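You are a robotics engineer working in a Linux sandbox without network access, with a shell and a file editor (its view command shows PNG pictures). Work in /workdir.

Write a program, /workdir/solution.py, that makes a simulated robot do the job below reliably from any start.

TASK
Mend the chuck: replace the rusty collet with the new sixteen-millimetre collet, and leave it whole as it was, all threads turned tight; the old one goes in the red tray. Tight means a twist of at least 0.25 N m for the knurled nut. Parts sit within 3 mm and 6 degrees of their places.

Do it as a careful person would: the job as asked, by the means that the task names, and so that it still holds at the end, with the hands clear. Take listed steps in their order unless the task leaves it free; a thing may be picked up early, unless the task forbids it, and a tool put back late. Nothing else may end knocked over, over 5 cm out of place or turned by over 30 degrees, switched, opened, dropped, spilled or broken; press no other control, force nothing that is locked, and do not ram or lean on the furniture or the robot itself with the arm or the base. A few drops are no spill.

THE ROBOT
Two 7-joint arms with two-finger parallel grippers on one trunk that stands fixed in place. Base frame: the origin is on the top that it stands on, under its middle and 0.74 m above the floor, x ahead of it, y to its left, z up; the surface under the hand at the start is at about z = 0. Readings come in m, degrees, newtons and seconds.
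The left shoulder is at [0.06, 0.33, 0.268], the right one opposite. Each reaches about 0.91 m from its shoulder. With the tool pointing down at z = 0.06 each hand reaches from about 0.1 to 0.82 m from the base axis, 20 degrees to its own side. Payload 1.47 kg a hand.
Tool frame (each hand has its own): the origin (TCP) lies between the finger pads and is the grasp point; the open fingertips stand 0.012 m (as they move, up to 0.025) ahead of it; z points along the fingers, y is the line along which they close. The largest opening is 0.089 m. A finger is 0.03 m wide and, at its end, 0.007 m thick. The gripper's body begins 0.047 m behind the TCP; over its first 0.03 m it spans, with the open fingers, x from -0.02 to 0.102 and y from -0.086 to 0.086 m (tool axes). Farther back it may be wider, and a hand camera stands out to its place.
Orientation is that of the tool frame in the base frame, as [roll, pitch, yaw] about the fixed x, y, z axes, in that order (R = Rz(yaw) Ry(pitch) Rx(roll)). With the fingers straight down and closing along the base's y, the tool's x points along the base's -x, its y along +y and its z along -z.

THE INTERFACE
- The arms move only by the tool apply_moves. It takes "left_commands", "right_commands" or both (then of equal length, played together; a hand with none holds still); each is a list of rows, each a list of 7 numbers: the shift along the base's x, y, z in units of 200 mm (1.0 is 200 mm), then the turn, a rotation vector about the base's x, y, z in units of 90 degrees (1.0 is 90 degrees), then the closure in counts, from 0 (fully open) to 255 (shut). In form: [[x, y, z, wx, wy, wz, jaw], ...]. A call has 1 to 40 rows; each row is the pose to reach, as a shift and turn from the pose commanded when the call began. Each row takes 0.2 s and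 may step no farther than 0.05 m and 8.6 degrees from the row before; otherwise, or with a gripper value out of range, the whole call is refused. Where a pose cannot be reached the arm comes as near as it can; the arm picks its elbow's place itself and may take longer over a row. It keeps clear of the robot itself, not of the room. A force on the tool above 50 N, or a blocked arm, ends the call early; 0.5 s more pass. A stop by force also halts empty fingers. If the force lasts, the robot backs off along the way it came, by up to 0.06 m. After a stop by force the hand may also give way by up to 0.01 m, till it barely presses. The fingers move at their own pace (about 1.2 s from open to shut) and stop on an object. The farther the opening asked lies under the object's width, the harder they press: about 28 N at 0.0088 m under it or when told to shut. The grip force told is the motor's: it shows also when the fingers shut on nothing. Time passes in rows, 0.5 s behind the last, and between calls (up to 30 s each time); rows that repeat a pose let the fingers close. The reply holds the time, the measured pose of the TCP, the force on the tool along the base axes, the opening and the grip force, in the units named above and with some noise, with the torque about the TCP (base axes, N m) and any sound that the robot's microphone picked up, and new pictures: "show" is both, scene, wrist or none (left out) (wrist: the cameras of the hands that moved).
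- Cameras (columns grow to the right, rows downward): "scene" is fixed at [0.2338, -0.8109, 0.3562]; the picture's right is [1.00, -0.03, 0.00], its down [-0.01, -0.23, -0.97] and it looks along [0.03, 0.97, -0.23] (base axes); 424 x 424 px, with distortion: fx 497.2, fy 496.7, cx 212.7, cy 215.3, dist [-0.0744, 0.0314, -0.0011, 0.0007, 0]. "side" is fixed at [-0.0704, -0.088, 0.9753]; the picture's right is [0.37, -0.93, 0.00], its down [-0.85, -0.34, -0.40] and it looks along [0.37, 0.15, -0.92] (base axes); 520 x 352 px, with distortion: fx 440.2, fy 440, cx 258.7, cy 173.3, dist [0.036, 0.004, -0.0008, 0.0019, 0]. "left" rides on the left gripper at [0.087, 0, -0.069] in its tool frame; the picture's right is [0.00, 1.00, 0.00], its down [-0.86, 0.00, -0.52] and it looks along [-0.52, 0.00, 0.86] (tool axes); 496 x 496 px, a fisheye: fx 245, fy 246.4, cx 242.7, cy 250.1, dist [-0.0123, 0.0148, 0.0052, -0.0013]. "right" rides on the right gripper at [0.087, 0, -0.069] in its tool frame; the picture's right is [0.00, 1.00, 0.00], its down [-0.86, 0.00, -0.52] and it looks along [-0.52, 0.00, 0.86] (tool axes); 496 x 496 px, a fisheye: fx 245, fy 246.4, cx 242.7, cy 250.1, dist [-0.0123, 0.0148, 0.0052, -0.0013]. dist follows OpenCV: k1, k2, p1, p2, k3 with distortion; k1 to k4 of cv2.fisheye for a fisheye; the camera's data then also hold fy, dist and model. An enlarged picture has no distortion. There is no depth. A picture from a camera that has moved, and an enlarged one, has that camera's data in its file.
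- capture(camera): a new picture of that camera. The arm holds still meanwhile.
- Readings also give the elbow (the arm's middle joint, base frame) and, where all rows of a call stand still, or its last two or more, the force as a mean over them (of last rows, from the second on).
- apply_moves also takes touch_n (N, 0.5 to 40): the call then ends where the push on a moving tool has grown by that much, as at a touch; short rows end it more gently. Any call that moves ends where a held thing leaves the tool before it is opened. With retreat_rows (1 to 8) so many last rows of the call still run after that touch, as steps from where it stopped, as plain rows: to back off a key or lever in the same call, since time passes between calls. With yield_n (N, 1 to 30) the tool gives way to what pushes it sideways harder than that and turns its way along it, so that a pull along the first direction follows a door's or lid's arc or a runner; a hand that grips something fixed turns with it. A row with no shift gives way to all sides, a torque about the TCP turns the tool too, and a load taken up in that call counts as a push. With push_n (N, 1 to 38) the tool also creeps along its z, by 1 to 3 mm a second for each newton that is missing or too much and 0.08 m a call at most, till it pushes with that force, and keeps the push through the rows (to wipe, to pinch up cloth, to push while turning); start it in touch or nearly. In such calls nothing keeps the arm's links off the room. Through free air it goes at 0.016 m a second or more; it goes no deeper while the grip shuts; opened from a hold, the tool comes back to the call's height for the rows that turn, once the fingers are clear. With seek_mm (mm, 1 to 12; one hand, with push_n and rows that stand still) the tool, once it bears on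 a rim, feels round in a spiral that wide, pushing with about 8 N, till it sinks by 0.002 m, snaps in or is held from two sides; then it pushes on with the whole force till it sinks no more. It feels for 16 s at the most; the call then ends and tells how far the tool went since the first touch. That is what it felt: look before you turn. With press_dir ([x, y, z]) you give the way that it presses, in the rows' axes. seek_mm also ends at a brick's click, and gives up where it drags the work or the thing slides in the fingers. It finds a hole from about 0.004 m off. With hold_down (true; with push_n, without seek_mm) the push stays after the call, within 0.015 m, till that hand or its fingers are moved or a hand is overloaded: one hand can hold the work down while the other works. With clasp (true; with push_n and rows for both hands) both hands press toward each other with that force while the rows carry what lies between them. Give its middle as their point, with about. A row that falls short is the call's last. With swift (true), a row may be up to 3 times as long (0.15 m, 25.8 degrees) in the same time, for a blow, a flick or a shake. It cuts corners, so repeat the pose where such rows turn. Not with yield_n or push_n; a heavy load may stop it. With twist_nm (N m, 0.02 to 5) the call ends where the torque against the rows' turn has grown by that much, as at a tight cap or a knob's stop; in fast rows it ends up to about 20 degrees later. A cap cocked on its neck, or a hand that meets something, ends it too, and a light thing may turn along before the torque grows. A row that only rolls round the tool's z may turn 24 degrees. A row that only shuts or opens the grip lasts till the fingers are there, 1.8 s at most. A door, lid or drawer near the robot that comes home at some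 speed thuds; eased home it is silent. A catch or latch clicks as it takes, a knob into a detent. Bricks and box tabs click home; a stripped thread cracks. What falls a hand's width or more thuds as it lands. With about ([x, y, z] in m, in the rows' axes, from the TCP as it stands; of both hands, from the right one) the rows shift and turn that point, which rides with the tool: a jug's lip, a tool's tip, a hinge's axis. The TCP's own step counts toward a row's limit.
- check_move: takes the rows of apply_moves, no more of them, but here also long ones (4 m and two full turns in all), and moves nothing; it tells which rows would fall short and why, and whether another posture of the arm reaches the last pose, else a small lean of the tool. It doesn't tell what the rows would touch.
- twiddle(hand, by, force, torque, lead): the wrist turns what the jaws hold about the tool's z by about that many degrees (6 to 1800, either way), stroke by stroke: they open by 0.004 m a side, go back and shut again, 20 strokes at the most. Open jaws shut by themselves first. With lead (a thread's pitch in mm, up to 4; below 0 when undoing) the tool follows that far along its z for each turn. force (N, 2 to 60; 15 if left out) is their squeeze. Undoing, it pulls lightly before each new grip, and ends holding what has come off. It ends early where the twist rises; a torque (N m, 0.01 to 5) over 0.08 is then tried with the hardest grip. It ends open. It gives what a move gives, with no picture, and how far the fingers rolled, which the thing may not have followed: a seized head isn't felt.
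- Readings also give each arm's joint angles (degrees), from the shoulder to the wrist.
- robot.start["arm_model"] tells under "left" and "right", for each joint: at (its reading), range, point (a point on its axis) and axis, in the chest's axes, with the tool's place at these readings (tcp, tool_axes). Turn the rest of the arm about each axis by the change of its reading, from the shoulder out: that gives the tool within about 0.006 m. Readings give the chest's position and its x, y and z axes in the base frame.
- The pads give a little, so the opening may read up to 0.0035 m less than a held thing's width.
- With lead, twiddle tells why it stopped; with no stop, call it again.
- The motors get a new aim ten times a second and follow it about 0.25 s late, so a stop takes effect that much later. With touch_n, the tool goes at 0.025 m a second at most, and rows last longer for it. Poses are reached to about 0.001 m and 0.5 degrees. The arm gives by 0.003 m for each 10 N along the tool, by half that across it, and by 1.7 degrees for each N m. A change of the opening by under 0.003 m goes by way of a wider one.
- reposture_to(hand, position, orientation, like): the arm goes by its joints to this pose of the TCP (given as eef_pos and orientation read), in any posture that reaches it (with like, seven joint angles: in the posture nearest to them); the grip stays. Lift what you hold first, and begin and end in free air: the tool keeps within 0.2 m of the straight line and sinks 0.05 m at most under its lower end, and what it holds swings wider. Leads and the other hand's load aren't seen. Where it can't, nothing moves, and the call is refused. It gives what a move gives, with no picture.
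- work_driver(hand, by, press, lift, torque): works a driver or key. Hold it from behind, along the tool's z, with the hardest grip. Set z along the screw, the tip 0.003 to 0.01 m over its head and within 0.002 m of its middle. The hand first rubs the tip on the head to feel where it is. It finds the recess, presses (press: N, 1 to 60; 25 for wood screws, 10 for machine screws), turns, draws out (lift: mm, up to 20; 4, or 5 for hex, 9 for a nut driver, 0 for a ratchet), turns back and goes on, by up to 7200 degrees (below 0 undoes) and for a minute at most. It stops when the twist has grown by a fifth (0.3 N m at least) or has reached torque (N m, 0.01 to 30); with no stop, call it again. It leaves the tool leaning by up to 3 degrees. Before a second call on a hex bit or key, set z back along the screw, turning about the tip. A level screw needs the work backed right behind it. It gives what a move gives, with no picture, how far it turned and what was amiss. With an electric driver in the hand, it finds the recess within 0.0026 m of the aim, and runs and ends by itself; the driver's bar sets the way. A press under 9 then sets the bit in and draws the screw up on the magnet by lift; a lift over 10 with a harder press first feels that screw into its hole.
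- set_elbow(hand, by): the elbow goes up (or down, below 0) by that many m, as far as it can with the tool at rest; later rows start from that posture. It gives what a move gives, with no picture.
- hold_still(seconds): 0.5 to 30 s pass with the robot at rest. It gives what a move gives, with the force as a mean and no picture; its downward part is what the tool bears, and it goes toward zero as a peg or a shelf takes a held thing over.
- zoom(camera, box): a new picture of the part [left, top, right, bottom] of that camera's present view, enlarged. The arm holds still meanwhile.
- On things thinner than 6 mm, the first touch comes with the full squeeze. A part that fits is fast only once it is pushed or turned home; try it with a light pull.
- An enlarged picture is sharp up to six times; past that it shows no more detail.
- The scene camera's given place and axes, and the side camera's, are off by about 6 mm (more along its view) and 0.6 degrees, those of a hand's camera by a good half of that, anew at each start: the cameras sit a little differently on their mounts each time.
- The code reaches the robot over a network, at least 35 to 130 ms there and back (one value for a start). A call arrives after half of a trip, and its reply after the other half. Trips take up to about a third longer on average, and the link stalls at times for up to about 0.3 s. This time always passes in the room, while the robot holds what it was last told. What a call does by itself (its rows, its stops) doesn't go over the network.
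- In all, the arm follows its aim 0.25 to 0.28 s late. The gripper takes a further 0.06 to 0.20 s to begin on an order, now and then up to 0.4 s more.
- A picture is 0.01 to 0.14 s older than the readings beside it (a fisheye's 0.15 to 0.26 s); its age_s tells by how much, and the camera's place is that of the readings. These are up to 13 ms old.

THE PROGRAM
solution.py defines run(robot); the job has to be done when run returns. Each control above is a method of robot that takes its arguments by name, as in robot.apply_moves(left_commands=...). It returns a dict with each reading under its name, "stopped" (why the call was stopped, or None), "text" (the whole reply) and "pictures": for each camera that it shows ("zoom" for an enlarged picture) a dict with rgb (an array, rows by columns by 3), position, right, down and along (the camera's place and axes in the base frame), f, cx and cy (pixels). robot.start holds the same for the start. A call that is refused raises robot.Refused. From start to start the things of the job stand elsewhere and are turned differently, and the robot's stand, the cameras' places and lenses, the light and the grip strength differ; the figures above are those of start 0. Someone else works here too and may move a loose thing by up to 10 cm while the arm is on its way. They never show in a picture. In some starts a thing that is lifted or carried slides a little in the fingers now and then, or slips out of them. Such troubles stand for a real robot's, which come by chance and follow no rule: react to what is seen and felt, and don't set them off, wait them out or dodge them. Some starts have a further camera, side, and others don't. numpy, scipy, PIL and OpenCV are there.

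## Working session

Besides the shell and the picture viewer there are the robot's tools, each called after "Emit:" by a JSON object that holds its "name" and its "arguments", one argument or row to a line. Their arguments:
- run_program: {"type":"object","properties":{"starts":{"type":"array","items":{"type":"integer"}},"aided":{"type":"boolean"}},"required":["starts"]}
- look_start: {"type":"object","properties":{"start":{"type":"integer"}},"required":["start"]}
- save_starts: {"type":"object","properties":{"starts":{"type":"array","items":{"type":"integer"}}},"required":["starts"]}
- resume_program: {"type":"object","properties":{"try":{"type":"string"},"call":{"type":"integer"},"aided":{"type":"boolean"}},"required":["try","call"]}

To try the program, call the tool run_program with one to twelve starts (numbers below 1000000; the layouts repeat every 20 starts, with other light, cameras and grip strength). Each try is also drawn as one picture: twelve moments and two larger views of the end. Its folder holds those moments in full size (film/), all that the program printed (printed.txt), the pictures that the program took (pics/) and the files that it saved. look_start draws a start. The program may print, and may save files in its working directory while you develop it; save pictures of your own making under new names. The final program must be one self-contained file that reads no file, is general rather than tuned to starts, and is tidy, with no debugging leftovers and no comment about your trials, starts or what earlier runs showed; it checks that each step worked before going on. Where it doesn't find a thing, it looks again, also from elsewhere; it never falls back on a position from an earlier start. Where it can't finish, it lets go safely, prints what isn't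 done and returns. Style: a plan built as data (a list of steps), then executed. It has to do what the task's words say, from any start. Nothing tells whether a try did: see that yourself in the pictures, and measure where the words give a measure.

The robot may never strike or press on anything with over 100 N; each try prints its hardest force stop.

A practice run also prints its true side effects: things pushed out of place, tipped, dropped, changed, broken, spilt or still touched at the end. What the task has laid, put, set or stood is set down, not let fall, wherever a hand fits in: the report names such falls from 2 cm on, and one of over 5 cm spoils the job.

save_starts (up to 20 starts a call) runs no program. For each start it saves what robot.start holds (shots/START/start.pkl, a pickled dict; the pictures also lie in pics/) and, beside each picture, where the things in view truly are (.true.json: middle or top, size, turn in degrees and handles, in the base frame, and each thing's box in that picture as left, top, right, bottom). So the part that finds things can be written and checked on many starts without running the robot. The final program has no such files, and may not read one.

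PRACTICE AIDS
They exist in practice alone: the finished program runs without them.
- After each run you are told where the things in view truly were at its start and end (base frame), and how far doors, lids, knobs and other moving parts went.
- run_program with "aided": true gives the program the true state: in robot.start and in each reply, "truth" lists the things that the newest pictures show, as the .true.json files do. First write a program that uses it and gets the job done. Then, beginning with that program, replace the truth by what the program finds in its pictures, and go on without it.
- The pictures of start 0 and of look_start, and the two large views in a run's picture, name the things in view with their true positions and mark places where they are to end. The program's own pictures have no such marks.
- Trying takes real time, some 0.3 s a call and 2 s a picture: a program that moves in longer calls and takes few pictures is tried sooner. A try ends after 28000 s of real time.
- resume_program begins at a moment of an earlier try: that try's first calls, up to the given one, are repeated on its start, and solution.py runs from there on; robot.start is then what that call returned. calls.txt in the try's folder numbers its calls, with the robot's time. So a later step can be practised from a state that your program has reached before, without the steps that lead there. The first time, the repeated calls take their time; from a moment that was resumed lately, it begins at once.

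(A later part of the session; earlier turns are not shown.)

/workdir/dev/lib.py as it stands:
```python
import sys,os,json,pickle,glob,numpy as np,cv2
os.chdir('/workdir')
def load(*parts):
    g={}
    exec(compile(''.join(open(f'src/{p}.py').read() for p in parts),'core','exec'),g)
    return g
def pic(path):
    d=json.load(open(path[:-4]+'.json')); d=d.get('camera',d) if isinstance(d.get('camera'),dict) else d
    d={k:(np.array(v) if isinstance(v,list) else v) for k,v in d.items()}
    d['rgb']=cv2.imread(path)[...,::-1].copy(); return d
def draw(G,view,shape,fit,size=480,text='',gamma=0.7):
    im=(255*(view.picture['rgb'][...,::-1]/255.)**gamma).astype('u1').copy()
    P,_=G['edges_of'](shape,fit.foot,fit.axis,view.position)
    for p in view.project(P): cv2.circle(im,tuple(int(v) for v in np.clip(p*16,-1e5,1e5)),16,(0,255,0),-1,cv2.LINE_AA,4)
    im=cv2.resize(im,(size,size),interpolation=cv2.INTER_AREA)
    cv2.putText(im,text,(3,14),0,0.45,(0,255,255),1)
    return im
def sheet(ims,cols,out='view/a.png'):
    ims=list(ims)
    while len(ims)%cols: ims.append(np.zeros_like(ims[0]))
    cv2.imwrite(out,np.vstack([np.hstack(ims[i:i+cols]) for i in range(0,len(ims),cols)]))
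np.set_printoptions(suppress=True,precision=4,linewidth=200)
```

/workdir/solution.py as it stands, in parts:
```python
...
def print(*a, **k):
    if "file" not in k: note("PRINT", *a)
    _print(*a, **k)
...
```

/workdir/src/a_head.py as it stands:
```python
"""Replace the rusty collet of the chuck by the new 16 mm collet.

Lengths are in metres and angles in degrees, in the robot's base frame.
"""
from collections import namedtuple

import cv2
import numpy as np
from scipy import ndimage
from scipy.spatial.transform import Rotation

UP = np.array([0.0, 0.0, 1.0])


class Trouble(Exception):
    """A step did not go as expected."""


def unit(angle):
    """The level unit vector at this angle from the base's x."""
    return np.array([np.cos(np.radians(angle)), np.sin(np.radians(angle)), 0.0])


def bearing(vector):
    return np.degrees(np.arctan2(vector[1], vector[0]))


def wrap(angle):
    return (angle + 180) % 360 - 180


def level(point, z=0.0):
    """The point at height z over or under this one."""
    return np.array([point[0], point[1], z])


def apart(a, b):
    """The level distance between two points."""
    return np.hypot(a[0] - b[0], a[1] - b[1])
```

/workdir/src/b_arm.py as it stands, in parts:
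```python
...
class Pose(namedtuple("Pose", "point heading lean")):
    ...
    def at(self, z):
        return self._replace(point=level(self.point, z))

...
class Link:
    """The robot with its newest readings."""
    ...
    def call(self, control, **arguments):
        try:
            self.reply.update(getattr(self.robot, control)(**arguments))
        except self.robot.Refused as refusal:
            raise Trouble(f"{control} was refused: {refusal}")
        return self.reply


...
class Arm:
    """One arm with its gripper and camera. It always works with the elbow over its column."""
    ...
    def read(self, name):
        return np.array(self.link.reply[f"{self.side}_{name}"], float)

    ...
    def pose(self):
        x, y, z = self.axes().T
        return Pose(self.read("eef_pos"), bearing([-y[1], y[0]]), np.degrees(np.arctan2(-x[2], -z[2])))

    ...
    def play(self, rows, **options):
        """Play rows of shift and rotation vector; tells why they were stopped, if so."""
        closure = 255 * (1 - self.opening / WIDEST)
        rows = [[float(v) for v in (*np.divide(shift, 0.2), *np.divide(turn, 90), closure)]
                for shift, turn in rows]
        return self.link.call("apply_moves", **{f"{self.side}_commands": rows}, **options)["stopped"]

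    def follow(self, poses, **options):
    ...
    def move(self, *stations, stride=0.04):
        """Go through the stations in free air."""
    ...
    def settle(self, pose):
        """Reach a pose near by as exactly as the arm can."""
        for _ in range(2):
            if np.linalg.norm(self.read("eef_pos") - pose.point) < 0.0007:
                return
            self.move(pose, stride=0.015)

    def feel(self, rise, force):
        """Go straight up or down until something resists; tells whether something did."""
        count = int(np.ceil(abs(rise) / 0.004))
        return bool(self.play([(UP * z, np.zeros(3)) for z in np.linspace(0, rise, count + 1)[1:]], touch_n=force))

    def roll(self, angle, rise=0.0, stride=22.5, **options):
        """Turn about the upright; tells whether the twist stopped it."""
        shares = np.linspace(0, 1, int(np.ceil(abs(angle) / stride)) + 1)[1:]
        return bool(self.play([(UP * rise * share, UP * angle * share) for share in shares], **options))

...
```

```bash
cd /workdir; for s in 0 6 7; do echo "== $s"; sed -n '/step put the rusty/,$p' runs/015_start$s/notes.txt | cut -c1-200; done
```

```text
== 0
97.6 r step put the rusty collet in the red tray
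108.7 r gap 0.0308 27.8 [ 0.8 -0.3  1. ]
114.7 r in hand rusty collet [0.1882 0.1988 0.1077] ax [0. 0. 1.] s 0.86 err [ 0.2 -0.2 -0.3] tilt 1 [0.1882 0.199  0.1087]
114.7 r tray Placed(point=array([0.1882, 0.2001, 0.    ]), yaw=66.19406127929688) Placed(point=array([0.1831, 0.1942, 0.    ]), yaw=66.03752899169922)
119.8 r lower True [-0.0005  0.0017  0.0003] [-0.7  0.2 -0.3]
122.4 r in tray rusty collet [0.1881 0.2027 0.0245] ax [0. 0. 1.] s 0.88 err [ 0.1  0.7 -0.5] tilt 0
122.4 r step seat the new collet in the chuck
127.5 r spot new collet [ 0.4198 -0.244   0.0205] ax [0. 0. 1.] s 1.00 err [ 1.8  0.  -0.5] tilt 0
132.3 r pick new collet [ 0.4179 -0.2433  0.0205] ax [0. 0. 1.] s 0.75 err [-0.1  0.7 -0.5] tilt 0
138.1 r gap 0.0311 27.9 [-0.1 -0.8  0.4]
145.0 r in hand new collet [ 0.3055 -0.1098  0.1062] ax [0. 0. 1.] s 0.76 err [-0.5  0.2 -0.8] tilt 1 [ 0.3057 -0.1097  0.1068]
149.7 r lower True [-0.0008 -0.0009  0.001 ] [0.4 0.6 0.9]
154.3 r seated new collet [ 0.3038 -0.1111  0.0699] ax [0. 0. 1.] s 0.88 err [-1.2 -1.1 -2.1] tilt 0
154.3 r step put the nut on its thread
157.4 r spot nut [ 0.4058 -0.6609  0.0135] ax [0. 0. 1.] s 0.05 err [  89.8 -712.9   -0.5] tilt 0
157.4 r spot nut [ 0.7069 -0.6621  0.0135] ax [0. 0. 1.] s 0.13 err [ 390.9 -714.1   -0.5] tilt 0
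157.4 r spot nut [ 0.6328 -0.6615  0.0135] ax [0. 0. 1.] s 0.05 err [ 316.8 -713.5   -0.5] tilt 0
157.4 r spot nut [0.1836 0.2037 0.0135] ax [0. 0. 1.] s 0.13 err [-132.4  151.7   -0.5] tilt 0
157.4 r spot nut [0.3177 0.0537 0.0135] ax [0. 0. 1.] s 0.78 err [ 1.7  1.7 -0.5] tilt 0
163.0 r pick nut [0.3155 0.052  0.0135] ax [0. 0. 1.] s 0.57 err [-0.5 -0.  -0.5] tilt 0
170.1 r gap 0.0499 27.4 [-0.3  0.6 -0.3]
176.7 r in hand nut [ 0.3053 -0.1095  0.1145] ax [0. 0. 1.] s 0.50 err [ 0.3 -0.5  0.5] tilt 0 [ 0.3052 -0.1096  0.1133]
180.5 r lower True [0.0015 0.0013 0.002 ] [-0.3  0.3  0. ]
184.5 r nut at nut [ 0.3073 -0.1081  0.089 ] ax [0. 0. 1.] s 0.38 err [-0.7 -0.1 -1. ] tilt 8
184.5 r PRINT Could not put the nut on its thread: it does not look right.
184.5 r step put the nut on its thread
187.6 r spot nut [ 0.7196 -0.6638  0.0135] ax [0. 0. 1.] s 0.14 err [ 411.6 -555.8  -76.5] tilt 8
187.6 r spot nut [ 0.3629 -0.6617  0.0135] ax [0. 0. 1.] s 0.05 err [  54.9 -553.7  -76.5] tilt 8
187.6 r spot nut [0.184  0.2164 0.0135] ax [0. 0. 1.] s 0.15 err [-124.   324.4  -76.5] tilt 8
187.6 r spot nut [ 0.6152 -0.6629  0.0135] ax [0. 0. 1.] s 0.05 err [ 307.2 -554.9  -76.5] tilt 8
187.6 r spot nut [ 0.5195 -0.663   0.0135] ax [0. 0. 1.] s 0.05 err [ 211.5 -555.   -76.5] tilt 8
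192.4 r spot nut [0.1976 0.2154 0.0135] ax [0. 0. 1.] s 0.16 err [-110.4  323.4  -76.5] tilt 8
196.3 r spot nut [ 0.4382 -0.6617  0.0135] ax [0. 0. 1.] s 0.05 err [ 130.2 -553.7  -76.5] tilt 8
196.3 r spot nut [ 0.7071 -0.6633  0.0135] ax [0. 0. 1.] s 0.13 err [ 399.1 -555.3  -76.5] tilt 8
196.3 r spot nut [ 0.6605 -0.6631  0.0135] ax [0. 0. 1.] s 0.06 err [ 352.5 -555.1  -76.5] tilt 8
196.3 r spot nut [0.1887 0.2039 0.0135] ax [0. 0. 1.] s 0.14 err [-119.3  311.9  -76.5] tilt 8
203.2 l spot nut [0.192  0.2115 0.0135] ax [0. 0. 1.] s 0.11 err [-116.   319.5  -76.5] tilt 8
206.8 l spot nut [0.1741 0.2054 0.0135] ax [0. 0. 1.] s 0.14 err [-133.9  313.4  -76.5] tilt 8
206.8 l spot nut [0.1542 0.1749 0.0135] ax [0. 0. 1.] s 0.09 err [-153.8  282.9  -76.5] tilt 8
211.2 l spot nut [0.1934 0.2103 0.0135] ax [0. 0. 1.] s 0.12 err [-114.6  318.3  -76.5] tilt 8
211.2 l PRINT Could not put the nut on its thread: the nut is nowhere to be seen.
211.2 l PRINT Not done: put the nut on its thread; turn the nut tight; take the hands clear.
== 6
102.6 r step put the rusty collet in the red tray
114.8 r gap 0.0312 27.8 [0.7 0.6 0.5]
121.9 r in hand rusty collet [0.1985 0.2143 0.1072] ax [0. 0. 1.] s 0.88 err [-0.5 -0.7  0.2] tilt 1 [0.1986 0.2148 0.1085]
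121.9 r tray Placed(point=array([0.1978, 0.2153, 0.    ]), yaw=115.55997848510742) Placed(point=array([0.1968, 0.211 , 0.    ]), yaw=115.3461742401123)
127.1 r lower True [ 0.0008 -0.0002  0.0004] [ 0.3 -1.1  1.4]
130.0 r in tray rusty collet [0.1992 0.2165 0.0245] ax [0. 0. 1.] s 0.84 err [ 0.2 -0.5 -0.5] tilt 0
130.0 r step seat the new collet in the chuck
134.6 r spot new collet [ 0.1592 -0.1394  0.0205] ax [0. 0. 1.] s 0.87 err [-1.8 -2.4 -0.5] tilt 0
139.1 r pick new collet [ 0.1613 -0.1378  0.0205] ax [0. 0. 1.] s 0.82 err [ 0.3 -0.8 -0.5] tilt 0
147.1 r gap 0.0314 28.1 [-0.1  0.2  0.1]
149.2 r STOP stopped in row 6 (right hand): the held thing left the tool; the commanded pose is now the measured one
149.2 r PRINT Could not seat the new collet in the chuck: the right arm was stopped: stopped in row 6 (right hand): the held thing left the tool; the commanded pose is now the measured one.
152.2 r step seat the new collet in the chuck
154.9 r spot new collet [ 0.1534 -0.1397  0.0205] ax [0. 0. 1.] s 0.87 err [-2.6 -1.7 -0.5] tilt 0
159.4 r pick new collet [ 0.1557 -0.1378  0.0205] ax [0. 0. 1.] s 0.80 err [-0.3  0.2 -0.5] tilt 0
167.2 r gap 0.031 28.0 [-0.3  0.4  0. ]
174.1 r in hand new collet [ 0.3041 -0.1118  0.1069] ax [0. 0. 1.] s 0.81 err [-0.9 -0.8 -0.1] tilt 0 [ 0.3058 -0.1103  0.1079]
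178.8 r lower True [-0.0003  0.001   0.0003] [ 0.3 -0.7 -0.4]
182.9 r seated new collet [ 0.3035 -0.1108  0.0705] ax [0. 0. 1.] s 0.72 err [-0.5 -0.8 -1.5] tilt 0
182.9 r step put the nut on its thread
186.1 r spot nut [ 0.4405 -0.6651  0.0135] ax [0. 0. 1.] s 0.05 err [ 139.5 -719.1   -0.5] tilt 0
186.1 r spot nut [ 0.705  -0.6604  0.0135] ax [0. 0. 1.] s 0.13 err [ 404.  -714.4   -0.5] tilt 0
186.1 r spot nut [0.2987 0.0525 0.0135] ax [0. 0. 1.] s 0.80 err [-2.3 -1.5 -0.5] tilt 0
191.2 r pick nut [0.3006 0.0528 0.0135] ax [0. 0. 1.] s 0.56 err [-0.4 -1.2 -0.5] tilt 0
200.1 r gap 0.0495 27.2 [-0.6 -0.5 -0.8]
204.9 r STOP stopped in row 11 (right hand): the held thing left the tool; the commanded pose is now the measured one
204.9 r TEXT ['heard: thud']
204.9 r PRINT Could not put the nut on its thread: the right arm was stopped: stopped in row 11 (right hand): the held thing left the tool; the commanded pose is now the measured one.
208.2 r step put the nut on its thread
210.8 r spot nut [ 0.3975 -0.6636  0.0135] ax [0. 0. 1.] s 0.05 err [  58.5 -698.6   -0.5] tilt 180
210.8 r spot nut [ 0.7041 -0.6602  0.0135] ax [0. 0. 1.] s 0.13 err [ 365.1 -695.2   -0.5] tilt 180
210.8 r spot nut [0.1956 0.2162 0.0135] ax [0. 0. 1.] s 0.15 err [-143.4  181.2   -0.5] tilt 180
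210.8 r spot nut [0.3371 0.0341 0.0135] ax [0. 0. 1.] s 0.65 err [-1.9 -0.9 -0.5] tilt 180
216.4 r pick nut [0.3387 0.0338 0.0135] ax [0. 0. 1.] s 0.31 err [-0.3 -1.2 -0.5] tilt 180
216.4 r PRINT Could not put the nut on its thread: the nut is no longer where it was.
219.1 r PRINT Not done: put the nut on its thread; turn the nut tight; take the hands clear.
== 7
103.9 r step put the rusty collet in the red tray
114.5 r gap 0.0314 28.0 [-1.1  0.1  2.4]
122.2 r in hand rusty collet [0.2173 0.241  0.1065] ax [0. 0. 1.] s 0.69 err [-0.7 -1.  -0.5] tilt 0 [0.2179 0.2434 0.1083]
122.2 r tray Placed(point=array([0.2171, 0.2448, 0.    ]), yaw=125.5376968383789) Placed(point=array([0.22  , 0.2371, 0.    ]), yaw=125.75387573242188)
127.5 r lower True [-0.0005  0.002   0.0008] [0.  0.1 0.4]
130.1 r in tray rusty collet [0.2166 0.2451 0.0245] ax [0. 0. 1.] s 0.89 err [ 0.6 -0.9 -0.5] tilt 0
130.1 r step seat the new collet in the chuck
134.3 r spot new collet [ 0.2592 -0.0597  0.0205] ax [0. 0. 1.] s 0.93 err [-0.8  0.3 -0.5] tilt 0
138.9 r pick new collet [ 0.2607 -0.0604  0.0205] ax [0. 0. 1.] s 0.93 err [ 0.7 -0.4 -0.5] tilt 0
146.7 r gap 0.032 27.6 [0.1 0.2 1.6]
149.3 r STOP stopped in row 1 (right hand): the held thing left the tool; the commanded pose is now the measured one
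149.3 r PRINT Could not seat the new collet in the chuck: the right arm was stopped: stopped in row 1 (right hand): the held thing left the tool; the commanded pose is now the measured one.
152.3 r step seat the new collet in the chuck
154.8 r spot new collet [ 0.4065 -0.3031  0.0205] ax [0. 0. 1.] s 0.22 err [ 231.5 -156.1    6.5] tilt 82
154.8 r spot new collet [ 0.178  -0.1498  0.0205] ax [0. 0. 1.] s 0.19 err [ 3.  -2.8  6.5] tilt 82
154.8 r spot new collet [ 0.3684 -0.6992  0.0205] ax [0. 0. 1.] s 0.06 err [ 193.4 -552.2    6.5] tilt 82
154.8 r spot new collet [ 0.2933 -0.2889  0.0205] ax [0. 0. 1.] s 0.34 err [ 118.3 -141.9    6.5] tilt 82
154.8 r spot new collet [ 0.4718 -0.6975  0.0205] ax [0. 0. 1.] s 0.06 err [ 296.8 -550.5    6.5] tilt 82
160.4 r spot new collet [ 0.617  -0.6814  0.0205] ax [0. 0. 1.] s 0.03 err [ 442.  -534.4    6.5] tilt 82
160.4 r spot new collet [ 0.4154 -0.3179  0.0205] ax [0. 0. 1.] s 0.29 err [ 240.4 -170.9    6.5] tilt 82
160.4 r spot new collet [ 0.1926 -0.165   0.0205] ax [0. 0. 1.] s 0.25 err [ 17.6 -18.    6.5] tilt 82
160.4 r spot new collet [ 0.5031 -0.6985  0.0205] ax [0. 0. 1.] s 0.02 err [ 328.1 -551.5    6.5] tilt 82
160.4 r spot new collet [ 0.2454 -0.6978  0.0205] ax [0. 0. 1.] s 0.01 err [  70.4 -550.8    6.5] tilt 82
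166.4 r spot new collet [ 0.4048 -0.3029  0.0205] ax [0. 0. 1.] s 0.21 err [ 229.8 -155.9    6.5] tilt 82
166.4 r spot new collet [ 0.1779 -0.1494  0.0205] ax [0. 0. 1.] s 0.21 err [ 2.9 -2.4  6.5] tilt 82
166.4 r spot new collet [ 0.3873 -0.6982  0.0205] ax [0. 0. 1.] s 0.06 err [ 212.3 -551.2    6.5] tilt 82
166.4 r spot new collet [ 0.293  -0.289   0.0205] ax [0. 0. 1.] s 0.33 err [ 118.  -142.     6.5] tilt 82
166.4 r spot new collet [ 0.5594 -0.6974  0.0205] ax [0. 0. 1.] s 0.07 err [ 384.4 -550.4    6.5] tilt 82
174.8 l spot new collet [ 0.2722 -0.2973  0.0205] ax [0. 0. 1.] s 0.21 err [  97.2 -150.3    6.5] tilt 82
174.8 l spot new collet [ 0.1863 -0.1328  0.0205] ax [0. 0. 1.] s 0.27 err [11.3 14.2  6.5] tilt 82
174.8 l spot new collet [0.0906 0.5405 0.0205] ax [0. 0. 1.] s 0.03 err [-84.4 687.5   6.5] tilt 82
174.8 l spot new collet [0.411  0.5273 0.0205] ax [0. 0. 1.] s 0.05 err [236.  674.3   6.5] tilt 82
174.8 l spot new collet [0.7641 0.6907 0.0205] ax [0. 0. 1.] s 0.07 err [589.1 837.7   6.5] tilt 82
180.1 l spot new collet [ 0.1961 -0.1427  0.0205] ax [0. 0. 1.] s 0.17 err [21.1  4.3  6.5] tilt 82
180.1 l spot new collet [0.2329 0.5615 0.0205] ax [0. 0. 1.] s 0.05 err [ 57.9 708.5   6.5] tilt 82
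180.1 l spot new collet [0.4189 0.5598 0.0205] ax [0. 0. 1.] s 0.04 err [243.9 706.8   6.5] tilt 82
180.1 l spot new collet [ 0.4142 -0.296   0.0205] ax [0. 0. 1.] s 0.28 err [ 239.2 -149.     6.5] tilt 82
180.1 l spot new collet [0.6083 0.5598 0.0205] ax [0. 0. 1.] s 0.08 err [433.3 706.8   6.5] tilt 82
185.7 l spot new collet [ 0.1799 -0.1389  0.0205] ax [0. 0. 1.] s 0.29 err [4.9 8.1 6.5] tilt 82
185.7 l spot new collet [ 0.2911 -0.289   0.0205] ax [0. 0. 1.] s 0.22 err [ 116.1 -142.     6.5] tilt 82
185.7 l spot new collet [0.7226 0.6654 0.0205] ax [0. 0. 1.] s 0.07 err [547.6 812.4   6.5] tilt 82
185.7 l spot new collet [0.2131 0.5382 0.0205] ax [0. 0. 1.] s 0.07 err [ 38.1 685.2   6.5] tilt 82
185.7 l spot new collet [0.204  0.1981 0.0205] ax [0. 0. 1.] s 0.13 err [ 29.  345.1   6.5] tilt 82
185.7 l PRINT Could not seat the new collet in the chuck: the new collet is nowhere to be seen.
185.7 l PRINT Not done: seat the new collet in the chuck; put the nut on its thread; turn the nut tight; take the hands clear.
```

```bash
cd /workdir; for s in 9 10; do echo "== $s"; sed -n '/step seat/,$p' runs/015_start$s/notes.txt | cut -c1-200; done; echo; cut -c1-200 runs/015_start8/notes.txt | grep -v -e gap -e stroke
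```

```text
== 9
129.3 l step seat the new collet in the chuck
134.4 r spot new collet [ 0.2439 -0.2945  0.0205] ax [0. 0. 1.] s 0.83 err [ 1.9  0.5 -0.5] tilt 0
141.2 r pick new collet [ 0.2425 -0.2938  0.0205] ax [0. 0. 1.] s 0.66 err [ 0.5  1.2 -0.5] tilt 0
147.0 r gap 0.0316 28.6 [-1.   0.   0.7]
153.5 r in hand new collet [ 0.2545 -0.0095  0.1028] ax [0. 0. 1.] s 0.80 err [ 0.5  0.5 -0.2] tilt 0 [ 0.255  -0.0087  0.1032]
158.0 r lower True [-0.0001  0.0005  0.0005] [ 0.4 -0.4  0.6]
162.2 r seated new collet [ 0.2539 -0.0097  0.0706] ax [0. 0. 1.] s 0.69 err [-0.1  0.3 -1.4] tilt 0
162.2 r step put the nut on its thread
167.4 l spot nut [0.2496 0.1522 0.0135] ax [0. 0. 1.] s 0.70 err [-2.4  2.2 -0.5] tilt 0
174.1 l calibrate new collet [ 0.2538 -0.0101  0.0682] ax [0. 0. 1.] s 0.83 err [-0.2 -0.1 -3.8] tilt 0
178.8 l calibrate new collet [ 0.2519 -0.0073  0.0687] ax [0. 0. 1.] s 0.86 err [-2.1  2.7 -3.3] tilt 0
183.3 l calibrate new collet [ 0.2556 -0.0058  0.0678] ax [0. 0. 1.] s 0.88 err [ 1.6  4.2 -4.2] tilt 0
183.3 l calibrated [ 0.2543 -0.0079  0.0018 -0.0015 -0.0032] 0.0005
188.2 l pick nut [0.2523 0.1525 0.0135] ax [0. 0. 1.] s 0.42 err [ 0.3  2.5 -0.5] tilt 0
188.2 l PRINT Could not put the nut on its thread: the nut is no longer where it was.
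190.7 l step put the nut on its thread
193.6 l spot nut [0.2511 0.153  0.0135] ax [0. 0. 1.] s 0.70 err [-0.9  3.  -0.5] tilt 0
197.8 l pick nut [0.2518 0.1525 0.0135] ax [0. 0. 1.] s 0.44 err [-0.2  2.5 -0.5] tilt 0
205.9 l gap 0.0495 26.7 [ 0.2 -0.1  0.6]
212.5 l in hand nut [ 0.2552 -0.0085  0.1166] ax [ 0.02 -0.03  1.  ] s 0.32 err [-0.8  1.5  0.6] tilt 0 [ 0.2549 -0.008   0.1151]
216.3 l lower True [0.0002 0.     0.003 ] [-1.5  0.2 -1.5]
216.3 l PRINT Could not put the nut on its thread: the nut did not go into its place.
224.5 l lower True [ 0.0004 -0.001   0.0001] [ 0.3  0.1 -1.3]
227.1 l PRINT Not done: put the nut on its thread; turn the nut tight; take the hands clear.
== 10
140.5 l step seat the new collet in the chuck
145.0 l spot new collet [ 0.3911 -0.0609  0.0205] ax [0. 0. 1.] s 0.84 err [ 1.1  1.1 -0.5] tilt 0
152.2 l calibrate socket [ 0.3066 -0.011   0.0688] ax [0. 0. 1.] s 0.48
156.8 l calibrate socket [ 0.3048 -0.0098  0.0683] ax [0. 0. 1.] s 0.51
161.6 l calibrate socket [ 0.3068 -0.0082  0.0684] ax [0. 0. 1.] s 0.47
161.6 l calibrated [ 0.3064 -0.0097  0.0009 -0.0012 -0.007 ] 0.0003
165.6 l pick new collet [ 0.391  -0.0627  0.0205] ax [0. 0. 1.] s 0.88 err [ 1.  -0.7 -0.5] tilt 0
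173.7 l gap 0.0312 27.9 [-0.2  0.1 -0.2]
180.3 l in hand new collet [ 0.304  -0.0059  0.1024] ax [0. 0. 1.] s 0.55 err [-1.   2.1 -3.6] tilt 1 [ 0.3066 -0.0096  0.1066]
185.1 l lower True [-0.0003 -0.0013  0.0009] [-0.5  0.2  0.1]
189.4 l seated new collet [ 0.3049 -0.0083  0.0681] ax [0. 0. 1.] s 0.89 err [-0.1  0.7 -3.9] tilt 0
189.4 l PRINT Could not seat the new collet in the chuck: it does not look right.
189.4 l step seat the new collet in the chuck
192.9 l spot new collet [0.3028 0.1567 0.0205] ax [0. 0. 1.] s 0.29 err [ -2.2 165.7 -51.5] tilt 0
192.9 l spot new collet [-0.0831  0.1203  0.0205] ax [0. 0. 1.] s 0.02 err [-388.1  129.3  -51.5] tilt 0
192.9 l spot new collet [0.4542 0.6819 0.0205] ax [0. 0. 1.] s 0.07 err [149.2 690.9 -51.5] tilt 0
192.9 l spot new collet [0.6366 0.6843 0.0205] ax [0. 0. 1.] s 0.08 err [331.6 693.3 -51.5] tilt 0
192.9 l spot new collet [-0.0822 -0.0835  0.0205] ax [0. 0. 1.] s 0.02 err [-387.2  -74.5  -51.5] tilt 0
198.8 l spot new collet [0.3113 0.1682 0.0205] ax [0. 0. 1.] s 0.22 err [  6.3 177.2 -51.5] tilt 0
198.8 l spot new collet [-0.0493  0.4905  0.0205] ax [0. 0. 1.] s 0.04 err [-354.3  499.5  -51.5] tilt 0
198.8 l spot new collet [ 0.3424 -0.1173  0.0205] ax [0. 0. 1.] s 0.20 err [  37.4 -108.3  -51.5] tilt 0
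198.8 l spot new collet [ 0.3284 -0.2306  0.0205] ax [0. 0. 1.] s 0.12 err [  23.4 -221.6  -51.5] tilt 0
198.8 l spot new collet [-0.0136 -0.6692  0.0205] ax [0. 0. 1.] s 0.11 err [-318.6 -660.2  -51.5] tilt 0
204.8 l spot new collet [0.2994 0.1561 0.0205] ax [0. 0. 1.] s 0.30 err [ -5.6 165.1 -51.5] tilt 0
204.8 l spot new collet [0.4716 0.6629 0.0205] ax [0. 0. 1.] s 0.06 err [166.6 671.9 -51.5] tilt 0
204.8 l spot new collet [0.6336 0.6645 0.0205] ax [0. 0. 1.] s 0.10 err [328.6 673.5 -51.5] tilt 0
204.8 l spot new collet [0.5421 0.665  0.0205] ax [0. 0. 1.] s 0.08 err [237.1 674.  -51.5] tilt 0
204.8 l spot new collet [-0.0841  0.1217  0.0205] ax [0. 0. 1.] s 0.02 err [-389.1  130.7  -51.5] tilt 0
213.0 r spot new collet [-0.1132 -0.1192  0.0205] ax [0. 0. 1.] s 0.03 err [-418.2 -110.2  -51.5] tilt 0
213.0 r spot new collet [0.3008 0.1582 0.0205] ax [0. 0. 1.] s 0.30 err [ -4.2 167.2 -51.5] tilt 0
213.0 r spot new collet [-0.0912  0.2985  0.0205] ax [0. 0. 1.] s 0.12 err [-396.2  307.5  -51.5] tilt 0
213.0 r spot new collet [-0.1084 -0.1899  0.0205] ax [0. 0. 1.] s 0.02 err [-413.4 -180.9  -51.5] tilt 0
213.0 r spot new collet [-0.1119  0.0897  0.0205] ax [0. 0. 1.] s 0.05 err [-416.9   98.7  -51.5] tilt 0
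219.2 r spot new collet [0.3111 0.162  0.0205] ax [0. 0. 1.] s 0.24 err [  6.1 171.  -51.5] tilt 0
219.2 r spot new collet [0.2974 0.157  0.0205] ax [0. 0. 1.] s 0.21 err [ -7.6 166.  -51.5] tilt 0
219.2 r spot new collet [ 0.2866 -0.2528  0.0205] ax [0. 0. 1.] s 0.20 err [ -18.4 -243.8  -51.5] tilt 0
219.2 r spot new collet [0.247  0.3    0.0205] ax [0. 0. 1.] s 0.11 err [-58.  309.  -51.5] tilt 0
219.2 r spot new collet [-0.0909  0.2056  0.0205] ax [0. 0. 1.] s 0.08 err [-395.9  214.6  -51.5] tilt 0
225.5 r spot new collet [0.2914 0.1575 0.0205] ax [0. 0. 1.] s 0.29 err [-13.6 166.5 -51.5] tilt 0
225.5 r spot new collet [-0.0641  0.2867  0.0205] ax [0. 0. 1.] s 0.12 err [-369.1  295.7  -51.5] tilt 0
225.5 r spot new collet [-0.0661 -0.1215  0.0205] ax [0. 0. 1.] s 0.02 err [-371.1 -112.5  -51.5] tilt 0
225.5 r spot new collet [-0.0725 -0.1919  0.0205] ax [0. 0. 1.] s 0.02 err [-377.5 -182.9  -51.5] tilt 0
225.5 r spot new collet [-0.0922  0.1329  0.0205] ax [0. 0. 1.] s 0.02 err [-397.2  141.9  -51.5] tilt 0
225.5 r PRINT Could not seat the new collet in the chuck: the new collet is nowhere to be seen.
225.5 r PRINT Not done: seat the new collet in the chuck; put the nut on its thread; turn the nut tight; take the hands clear.

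0.0 r step find the chuck, the tray and the new collet
9.8 r chuck nut [0.2127 0.059  0.083 ] ax [0. 0. 1.] s 0.73 err [ 3.7 -1.   0. ] tilt 0
15.4 r spot new collet [ 0.052  -0.2035  0.0205] ax [0. 0. 1.] s 0.60 err [ 2.   5.5 -0.5] tilt 0
15.4 r step unscrew the nut and set it aside
20.7 r calibrate nut [0.2038 0.0628 0.0858] ax [0. 0. 1.] s 0.62 err [-5.2  2.8  2.8] tilt 0
25.2 r calibrate nut [0.2128 0.0645 0.0854] ax [0. 0. 1.] s 0.65 err [3.8 4.5 2.4] tilt 0
29.7 r calibrate nut [0.2125 0.0554 0.0853] ax [0. 0. 1.] s 0.64 err [ 3.5 -4.6  2.3] tilt 0
29.7 r calibrated [ 0.2089  0.0599 -0.0056 -0.0019  0.0025] 0.0003
90.0 r TEXT ['right hand out of reach, approached as far as the arm can: row 2 (row 2: the arm would meet the other arm; short by 0.008 m and 8.0 degrees)']
90.0 r PRINT Could not unscrew the nut and set it aside: the right arm fell short.
92.2 r TEXT ['right hand out of reach, approached as far as the arm can: row 2 (row 2: the arm would meet the other arm; short by 0.009 m and 5.0 degrees)']
92.2 r PRINT Could not let go: the right arm fell short.
92.2 r step unscrew the nut and set it aside
161.6 r TEXT ['right hand out of reach, approached as far as the arm can: row 2 (row 2: the arm would meet the other arm; short by 0.009 m and 8.0 degrees)']
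161.6 r PRINT Could not unscrew the nut and set it aside: the right arm fell short.
163.8 r TEXT ['right hand out of reach, approached as far as the arm can: row 2 (row 2: the arm would meet the other arm; short by 0.009 m and 5.0 degrees)']
163.8 r PRINT Could not let go: the right arm fell short.
163.8 r PRINT Not done: unscrew the nut and set it aside; put the rusty collet in the red tray; seat the new collet in the chuck; put the nut on its thread; turn the nut tight; take the hands clear.
```

```bash
cd /workdir; sed -i 's/fit.foot/fit.middle/' dev/lib.py; rm -f src/x_survey.py; cat > dev/show.py <<'E'
import sys; sys.path.insert(0,'/workdir/dev')
from lib import *
G=load('a_head','b_arm','c_view','d_find')
def entry(run,tag,name=None,n=-1):
    L=[e for e in pickle.load(open(f'runs/{run}/log.pkl','rb')) if e['tag']==tag and (name is None or e['name']==name)]
    return L[n]
def view_of(e):
    v=G['View'](e['pic']); v.position=e['position']; return v
P={'nut':'NUT','new collet':'NEW_COLLET','rusty collet':'OLD_COLLET','socket':'SOCKET'}
def im(e,size=400,**k):
    return draw(G,view_of(e),G[P[e['name']]],G['Fit'](*e['fit']),size,f"{e['tag']} {e['name']} {e['fit'][2]:.2f}",**k)
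if __name__=='__main__':
    sheet([im(entry(*a),gamma=0.55) for a in [('015_start9','pick','nut'),('015_start9','in hand','nut'),('015_start10','calibrate','socket'),('015_start6','pick','nut'),('015_start0','nut at','nut'),('015_start10','seated')]],3)
E
python3 dev/show.py; grep -n "" runs/015_start0/calls.txt | sed -n '92,112p' | cut -c1-160
```

```text
92:92 158.6 s zoom
93:93 158.8 s zoom
94:94 159.2 s zoom
95:95 163.0 s apply_moves
96:96 163.0 s zoom
97:97 164.2 s apply_moves
98:98 167.2 s apply_moves
99:99 168.2 s apply_moves
100:100 170.1 s apply_moves
101:101 172.1 s apply_moves
102:102 174.7 s apply_moves
103:103 175.7 s apply_moves
104:104 176.7 s apply_moves
105:105 176.7 s zoom
106:106 178.1 s apply_moves
107:107 180.5 s apply_moves
108:108 181.7 s apply_moves
109:109 183.1 s apply_moves
110:110 184.5 s apply_moves
111:111 184.6 s zoom
112:112 187.6 s apply_moves
```

View /workdir/view/a.png

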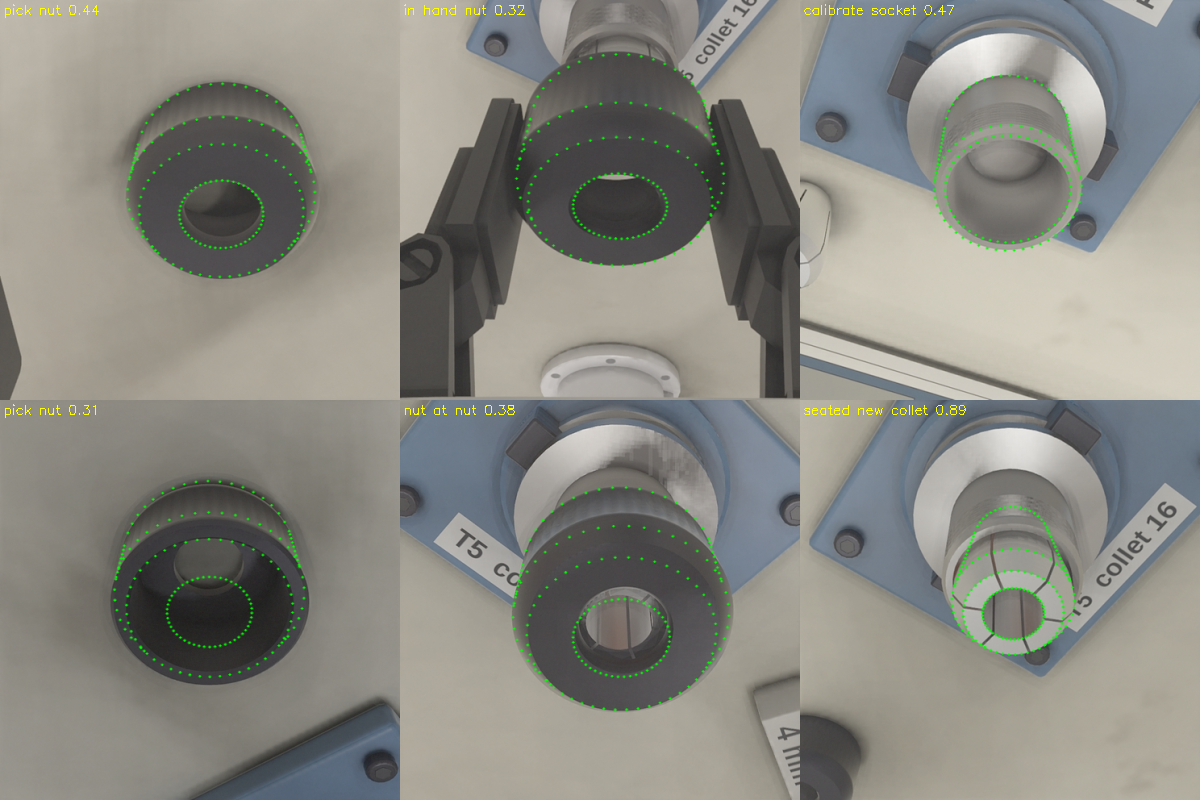

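```bash
cd /workdir; cat > dev/exp_head.py <<'E'

import pickle
np.set_printoptions(suppress=True, precision=4, linewidth=200)
def link_of(robot):
    link = Link(robot)
    print(sorted(robot.start.keys())) if 'arm_model' not in robot.start else None
    return link
def truth(link, name):
    return next(((t['centre'], t['tilt']) for t in link.reply.get('truth') or [] if t['name'] == name), None)
E
cat > dev/e1.py <<'E'
def run(robot):
    link = link_of(robot)
    arm = Arm(link, "right"); arm.opening = 0.0
    p0 = arm.pose(); print(p0)
    home = np.array([0.305, -0.1096, 0.099])
    for off in ((0,0),(0.001,0),(-0.001,0),(0,0.001),(0,-0.001),(0.002,0),(0,-0.002),(0.002,0.002),(-0.003,0.002)):
        p = p0._replace(point=home + [*off, 0])
        arm.move(p.at(0.107), stride=0.02); arm.settle(p.at(0.107))
        t = arm.feel(-0.014, 4)
        a = (arm.pose().point - home) * 1e3; f = arm.read("ft_force")
        line = f"{off} touch {t} {a.round(1)} f {f}"
        if a[2] > 1.2:
            t0 = link.reply["time"]
            arm.play([(np.zeros(3), np.zeros(3))] * 2, push_n=10, seek_mm=4)
            line += f" seek {((arm.pose().point - home) * 1e3).round(1)} f {arm.read('ft_force')} {link.reply['time']-t0:.1f}s " + " | ".join(l for l in link.reply["text"].split("\n") if not l.startswith(("left_", "right_", "chest", "time")))[:260]
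        print(line)
        arm.move(arm.pose().at(0.112), stride=0.01)
E
cat src/a_head.py src/b_arm.py dev/exp_head.py dev/e1.py > solution.py
grep -h "calibrate nut\|seated\|nut at\|calibrate new" runs/015_*/notes.txt | awk '{print}' | sed 's/.* \(calibrate nut\|seated\|nut at\|calibrate new\).*err/\1/' | sort | awk -F'[][]' '{split($2,a," "); n[$1]++; s[$1]+=a[3]; q[$1]+=a[3]^2} END {for(k in n) print k, n[k], s[k]/n[k], sqrt(q[k]/n[k]-(s[k]/n[k])^2)}'
```

```text
nut at  9 0.333333 0.533333
calibrate nut  30 -1.61 3.47748
calibrate new  3 -3.76667 0.368179
seated  8 -1.9 0.906918
```

Emit:
{"name": "resume_program", "arguments": {
  "try": "runs/015_start0",
  "call": 104,
  "aided": true
}}

```text
start 0: the program ran to its end; ended at 294 s after 44 calls; force stops 0; side effects: ch nut is still touched; picture: runs/016_start0/film.png
truly, at the start (base frame, m): sixteen-millimetre collet middle [0.418, -0.244, 0.021], turned -34.0 degrees; knurled nut middle [0.305, -0.11, 0.083], turned -90.0 degrees; rusty collet middle [0.305, -0.11, 0.072], turned -90.0 degrees; red tray top [0.184, 0.197, 0.004], turned -114.0 degrees; collet leaflet middle [0.536, 0.068, 0.133], turned -106.0 degrees; four-millimetre collet middle [0.29, -0.263, 0.029], turned -115.0 degrees; ten-millimetre collet middle [0.267, -0.312, 0.029], turned -98.0 degrees; collet block middle [0.263, -0.31, 0.01], turned -115.0 degrees; scrap tray middle [0.184, 0.197, 0.016], turned -114.0 degrees
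truly, at the end (base frame, m): sixteen-millimetre collet middle [0.306, -0.11, 0.072], turned -3.0 degrees; knurled nut middle [0.305, -0.111, 0.097], turned 58.0 degrees; rusty collet middle [0.188, 0.202, 0.025], turned -57.0 degrees; red tray top [0.184, 0.197, 0.004], turned -114.0 degrees; four-millimetre collet middle [0.29, -0.263, 0.029], turned -115.0 degrees; ten-millimetre collet middle [0.267, -0.312, 0.029], turned -98.0 degrees; collet block middle [0.263, -0.31, 0.01], turned -115.0 degrees; collet leaflet middle [0.536, 0.068, 0.133], turned -106.0 degrees; scrap tray middle [0.184, 0.197, 0.016], turned -114.0 degrees
5 ]), heading=np.float64(42.300000000000004), lean=np.float64(-0.2))
(0, 0) touch True [ 0.1 -0.1  0.1] f [ 0.3  0.4 -3.6]
(0.001, 0) touch True [ 0.  -0.1  1.2] f [ 0.3  0.  -2.9]
(-0.001, 0) touch True [-0.2 -0.3  2.2] f [ 0.7  1.  -2.4] seek [ 0.8  0.1 -1.6] f [-12.7   8.8   7.3] 17.2s right joints allow a turn about the tool's z of: [180.0, -190.0] | the right tool went since the first touch: [0.0007, 0.0005, -0.0037]
(0, 0.001) touch True [-0.1  0.7  4.1] f [ 0.3  0.  -1.6] seek [-0.1 -0.8 -2.5] f [-9.  10.3  5.2] 17.3s right joints allow a turn about the tool's z of: [220.0, -220.0] | the right tool went since the first touch: [0.0001, -0.0003, -0.0021]
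(0, -0.001) touch True [ 0.7 -0.6  7.3] f [ 0.4  1.2 -1.6] seek [ 0.1 -0.1  0.5] f [ 1.3 -0.8  0.8] 13.3s right joints allow a turn about the tool's z of: [220.0, -180.0] | the right tool went since the first touch: [-0.0011, -0.0002, -0.0051] | stopped in row 2 (right hand): it sank and bears again, or is held from two sides; the commanded pose is now the measure
(0.002, 0) touch True [ 1.5 -0.3  7.7] f [ 0.1  0.5 -1.7] seek [-2.2 -2.2  4.8] f [-0.1 -0.9  1.3] 10.2s right joints allow a turn about the tool's z of: [220.0, -220.0] | the right tool went since the first touch: [-0.0036, -0.0024, -0.0026] | stopped in row 2 (right hand): it sank and bears again, or is held from two sides; the commanded pose is now the measure
(0, -0.002) touch True [-0.9 -1.1  4.8] f [-2.1  3.8 -2.1] seek [-1.4 -0.9  4.1] f [ 0.2 -0.7 -0.5] 7.3s right joints allow a turn about the tool's z of: [220.0, -220.0] | the right tool went since the first touch: [-0.0003, 0.0002, -0.0006] | stopped in row 2 (right hand): it sank and bears again, or is held from two sides; the commanded pose is now the measured
(0.002, 0.002) touch True [2.9 2.  7.2] f [ 0.   0.4 -1.6] seek [0.1 0.  2.9] f [ 0.7  0.5 -1.4] 9.1s right joints allow a turn about the tool's z of: [220.0, -180.0] | the right tool went since the first touch: [-0.0025, -0.0019, -0.0038] | stopped in row 2 (right hand): it sank and bears again, or is held from two sides; the commanded pose is now the measure
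(-0.003, 0.002) touch True [-2.8  1.7  8.4] f [ 0.4  0.3 -0.6] seek [-0.4 -0.8  2.8] f [ 1.6  0.2 -2.7] 4.0s right joints allow a turn about the tool's z of: [220.0, -180.0] | the right tool went since the first touch: [0.0021, -0.0028, -0.005] | stopped in row 2 (right hand): it sank and bears again, or is held from two sides; the commanded pose is now the measured
```

```bash
cd /workdir; cat > dev/e1.py <<'E'
def run(robot):
    link = link_of(robot)
    arm = Arm(link, "right"); arm.opening = 0.0
    p0 = arm.pose()._replace(lean=0.0)
    home = np.array([0.305, -0.1096, 0.099])
    def st(): return f"{((arm.pose().point - home) * 1e3).round(1)} f{arm.read('ft_force')} m{arm.read('moment')[:2]}"
    for off in ((0,0),(0.001,0),(-0.001,0),(0,0.001),(0,-0.001),(0.002,0),(0,-0.002),(-0.002,0),(0,0.002),(0.002,0.002),(-0.003,0.002),(0,0)):
        p = p0._replace(point=home + [*off, 0])
        for z in (0.110, 0.106, 0.103): arm.follow([p.at(z)])
        line = f"{off} {((arm.pose().point - home) * 1e3).round(1)}"
        arm.play([(UP * -z, np.zeros(3)) for z in (0.002, 0.004, 0.005, 0.005, 0.005, 0.005, 0.005)])
        link.call("zoom", camera="right", box=[200,200,290,290])
        line += " -> " + st() + str(truth(link, "knurled nut"))
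        print(line)
        arm.move(arm.pose().at(0.115), stride=0.01)
E
cat src/a_head.py src/b_arm.py dev/exp_head.py dev/e1.py > solution.py
```

```text
(no output)
```

Emit:
{"name": "resume_program", "arguments": {
  "try": "runs/015_start0",
  "call": 104,
  "aided": true
}}

```text
start 0: the program crashed; ended at 219 s after 42 calls; force stops 1, the hardest at 50 N; side effects: ch nut is still touched; picture: runs/017_start0/film.png
truly, at the start (base frame, m): sixteen-millimetre collet middle [0.418, -0.244, 0.021], turned -34.0 degrees; knurled nut middle [0.305, -0.11, 0.083], turned -90.0 degrees; rusty collet middle [0.305, -0.11, 0.072], turned -90.0 degrees; red tray top [0.184, 0.197, 0.004], turned -114.0 degrees; collet leaflet middle [0.536, 0.068, 0.133], turned -106.0 degrees; four-millimetre collet middle [0.29, -0.263, 0.029], turned -115.0 degrees; ten-millimetre collet middle [0.267, -0.312, 0.029], turned -98.0 degrees; collet block middle [0.263, -0.31, 0.01], turned -115.0 degrees; scrap tray middle [0.184, 0.197, 0.016], turned -114.0 degrees
truly, at the end (base frame, m): sixteen-millimetre collet middle [0.305, -0.11, 0.072], turned -2.0 degrees; knurled nut middle [0.305, -0.11, 0.087], turned 58.0 degrees; rusty collet middle [0.188, 0.202, 0.025], turned -57.0 degrees; red tray top [0.184, 0.197, 0.004], turned -114.0 degrees; four-millimetre collet middle [0.29, -0.263, 0.029], turned -115.0 degrees; ten-millimetre collet middle [0.267, -0.312, 0.029], turned -98.0 degrees; collet block middle [0.263, -0.31, 0.01], turned -115.0 degrees; collet leaflet middle [0.536, 0.068, 0.133], turned -106.0 degrees; scrap tray middle [0.184, 0.197, 0.016], turned -114.0 degrees
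(0, 0) [-0.1 -0.3  4. ] -> [ 0.2 -0.2  0.3] f[-1.7 -4.4  3.1] m[-0.06  0.  ]([0.305, -0.11, 0.087], 0)
(0.001, 0) [ 0.1 -0.5  3.1] -> [-0.1 -0.5  1.8] f[-4.8 -2.3  5.9] m[-0.07  0.07]([0.305, -0.11, 0.087], 0)
(-0.001, 0) [-0.5 -0.8  3.7] -> [-0.5 -0.8  3.6] f[ 0.  -4.3  9.8] m[-0.07  0.01]([0.305, -0.11, 0.087], 0)
(0, 0.001) [0.7 0.2 4.4] -> [0.8 0.8 3. ] f[-1.3 -3.9 13.5] m[-0.08  0.02]([0.305, -0.11, 0.087], 0)
(0, -0.001) [ 0.  -0.3  3.8] -> [ 0.  -0.2  3.8] f[-3.4 -3.1 10.4] m[-0.05  0.02]([0.305, -0.11, 0.087], 0)
(0.002, 0) [3.8 1.7 7.1] -> [4.9 2.6 2.1] f[-1.3  2.3  9.9] m[0.09 0.26]([0.31, -0.107, 0.09], 12)
(0, -0.002) [ 0.2 -1.6  5.2] -> [ 0.1 -0.4 -1.3] f[0.6 2.8 0.1] m[0.02 0.04]([0.305, -0.11, 0.087], 0)
Traceback (most recent call last):
  File "solution.py", line 254, in run
    arm.move(arm.pose().at(0.115), stride=0.01)
    ~~~~~~~~^^^^^^^^^^^^^^^^^^^^^^^^^^^^^^^^^^^
  File "solution.py", line 197, in move
    raise Trouble(f"the {self.side} arm was stopped: {stopped}")
<run_path>.Trouble: the right arm was stopped: stopped in row 3 (right hand): the force on the tool passed its limit at 50 N (the readings are from after the stop); the commanded pose is now the measured one
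```

```bash
cd /workdir; cat > dev/e1.py <<'E'
def run(robot):
    link = link_of(robot)
    arm = Arm(link, "right"); arm.opening = 0.0
    p0 = arm.pose()._replace(lean=0.0)
    home = np.array([0.305, -0.1098, 0.099])
    def st(): return f"{((arm.pose().point - home) * 1e3).round(1)} f{arm.read('ft_force')}"
    def tr():
        link.call("zoom", camera="right", box=[200,200,290,290]); c, t = truth(link, "knurled nut"); return f" n{((np.array(c) - [0.305,-0.11,0.087]) * 1e3).round()}{t}"
    for off in ((0,0),(0.001,0),(-0.001,0),(0,0.001),(0,-0.001),(0.002,0),(0,-0.002),(-0.002,0),(0,0.002),(0.002,0.002),(-0.003,0.002),(0,0)):
        p = p0._replace(point=home + [*off, 0])
        for z in (0.114, 0.110, 0.106): arm.follow([p.at(z)])
        arm.feel(-0.010, 4)
        line = f"{off} " + st() + tr()
        held = arm.feel(0.004, 5); line += f" held {held}"
        n = 0
        while held and n < 4:
            arm.roll(20); n += 1
            held = arm.feel(0.004, 5)
        print(line, n)
        if held: return
        arm.feel(0.012, 8)
E
cat src/a_head.py src/b_arm.py dev/exp_head.py dev/e1.py > solution.py
```

```text
(no output)
```

Emit:
{"name": "resume_program", "arguments": {
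  "try": "runs/015_start0",
  "call": 104,
  "aided": true
}}

```text
start 0: the program ran to its end; ended at 189 s after 14 calls; force stops 0; side effects: ch nut is still touched; picture: runs/018_start0/film.png
truly, at the start (base frame, m): sixteen-millimetre collet middle [0.418, -0.244, 0.021], turned -34.0 degrees; knurled nut middle [0.305, -0.11, 0.083], turned -90.0 degrees; rusty collet middle [0.305, -0.11, 0.072], turned -90.0 degrees; red tray top [0.184, 0.197, 0.004], turned -114.0 degrees; collet leaflet middle [0.536, 0.068, 0.133], turned -106.0 degrees; four-millimetre collet middle [0.29, -0.263, 0.029], turned -115.0 degrees; ten-millimetre collet middle [0.267, -0.312, 0.029], turned -98.0 degrees; collet block middle [0.263, -0.31, 0.01], turned -115.0 degrees; scrap tray middle [0.184, 0.197, 0.016], turned -114.0 degrees
truly, at the end (base frame, m): sixteen-millimetre collet middle [0.305, -0.11, 0.072], turned -3.0 degrees; knurled nut middle [0.305, -0.11, 0.087], turned 48.0 degrees; rusty collet middle [0.188, 0.202, 0.025], turned -57.0 degrees; red tray top [0.184, 0.197, 0.004], turned -114.0 degrees; four-millimetre collet middle [0.29, -0.263, 0.029], turned -115.0 degrees; ten-millimetre collet middle [0.267, -0.312, 0.029], turned -98.0 degrees; collet block middle [0.263, -0.31, 0.01], turned -115.0 degrees; collet leaflet middle [0.536, 0.068, 0.133], turned -106.0 degrees; scrap tray middle [0.184, 0.197, 0.016], turned -114.0 degrees
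(0, 0) [ 0.3 -0.1  0.2] f[ 0.7  0.3 -2.5] n[0. 0. 0.]0 held True 4
```

```bash
cd /workdir; cat > dev/e1.py <<'E'
def run(robot):
    link = link_of(robot)
    arm = Arm(link, "right"); arm.opening = 0.0
    arm.roll(-130)
    p0 = arm.pose()._replace(lean=0.0)
    home = np.array([0.305, -0.1098, 0.099])
    def st(): return f"{((arm.pose().point - home) * 1e3).round(1)} f{arm.read('ft_force')}"
    def tr():
        link.call("zoom", camera="right", box=[200,200,290,290]); c, t = truth(link, "knurled nut"); return f" n{((np.array(c) - [0.305,-0.11,0.087]) * 1e3).round()}{t}"
    for off in ((0,0),(0.001,0),(-0.001,0),(0,0.001),(0,-0.001),(0.002,0),(0,-0.002),(-0.002,0),(0,0.002),(0.002,0.002),(-0.003,0.002),(0,0)):
        p = p0._replace(point=home + [*off, 0])
        for z in (0.114, 0.110, 0.106): arm.follow([p.at(z)])
        arm.feel(-0.010, 4)
        line = f"{off} " + st() + tr()
        held = arm.feel(0.004, 6); line += f" held {held} {st()}"
        n = 0
        while held and n < 6:
            arm.roll(45); n += 1
            held = arm.feel(0.004, 6)
        print(line, n)
        if held: return
        arm.feel(0.012, 8)
        if n: arm.roll(-45 * n)
E
cat src/a_head.py src/b_arm.py dev/exp_head.py dev/e1.py > solution.py
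```

```text
(no output)
```

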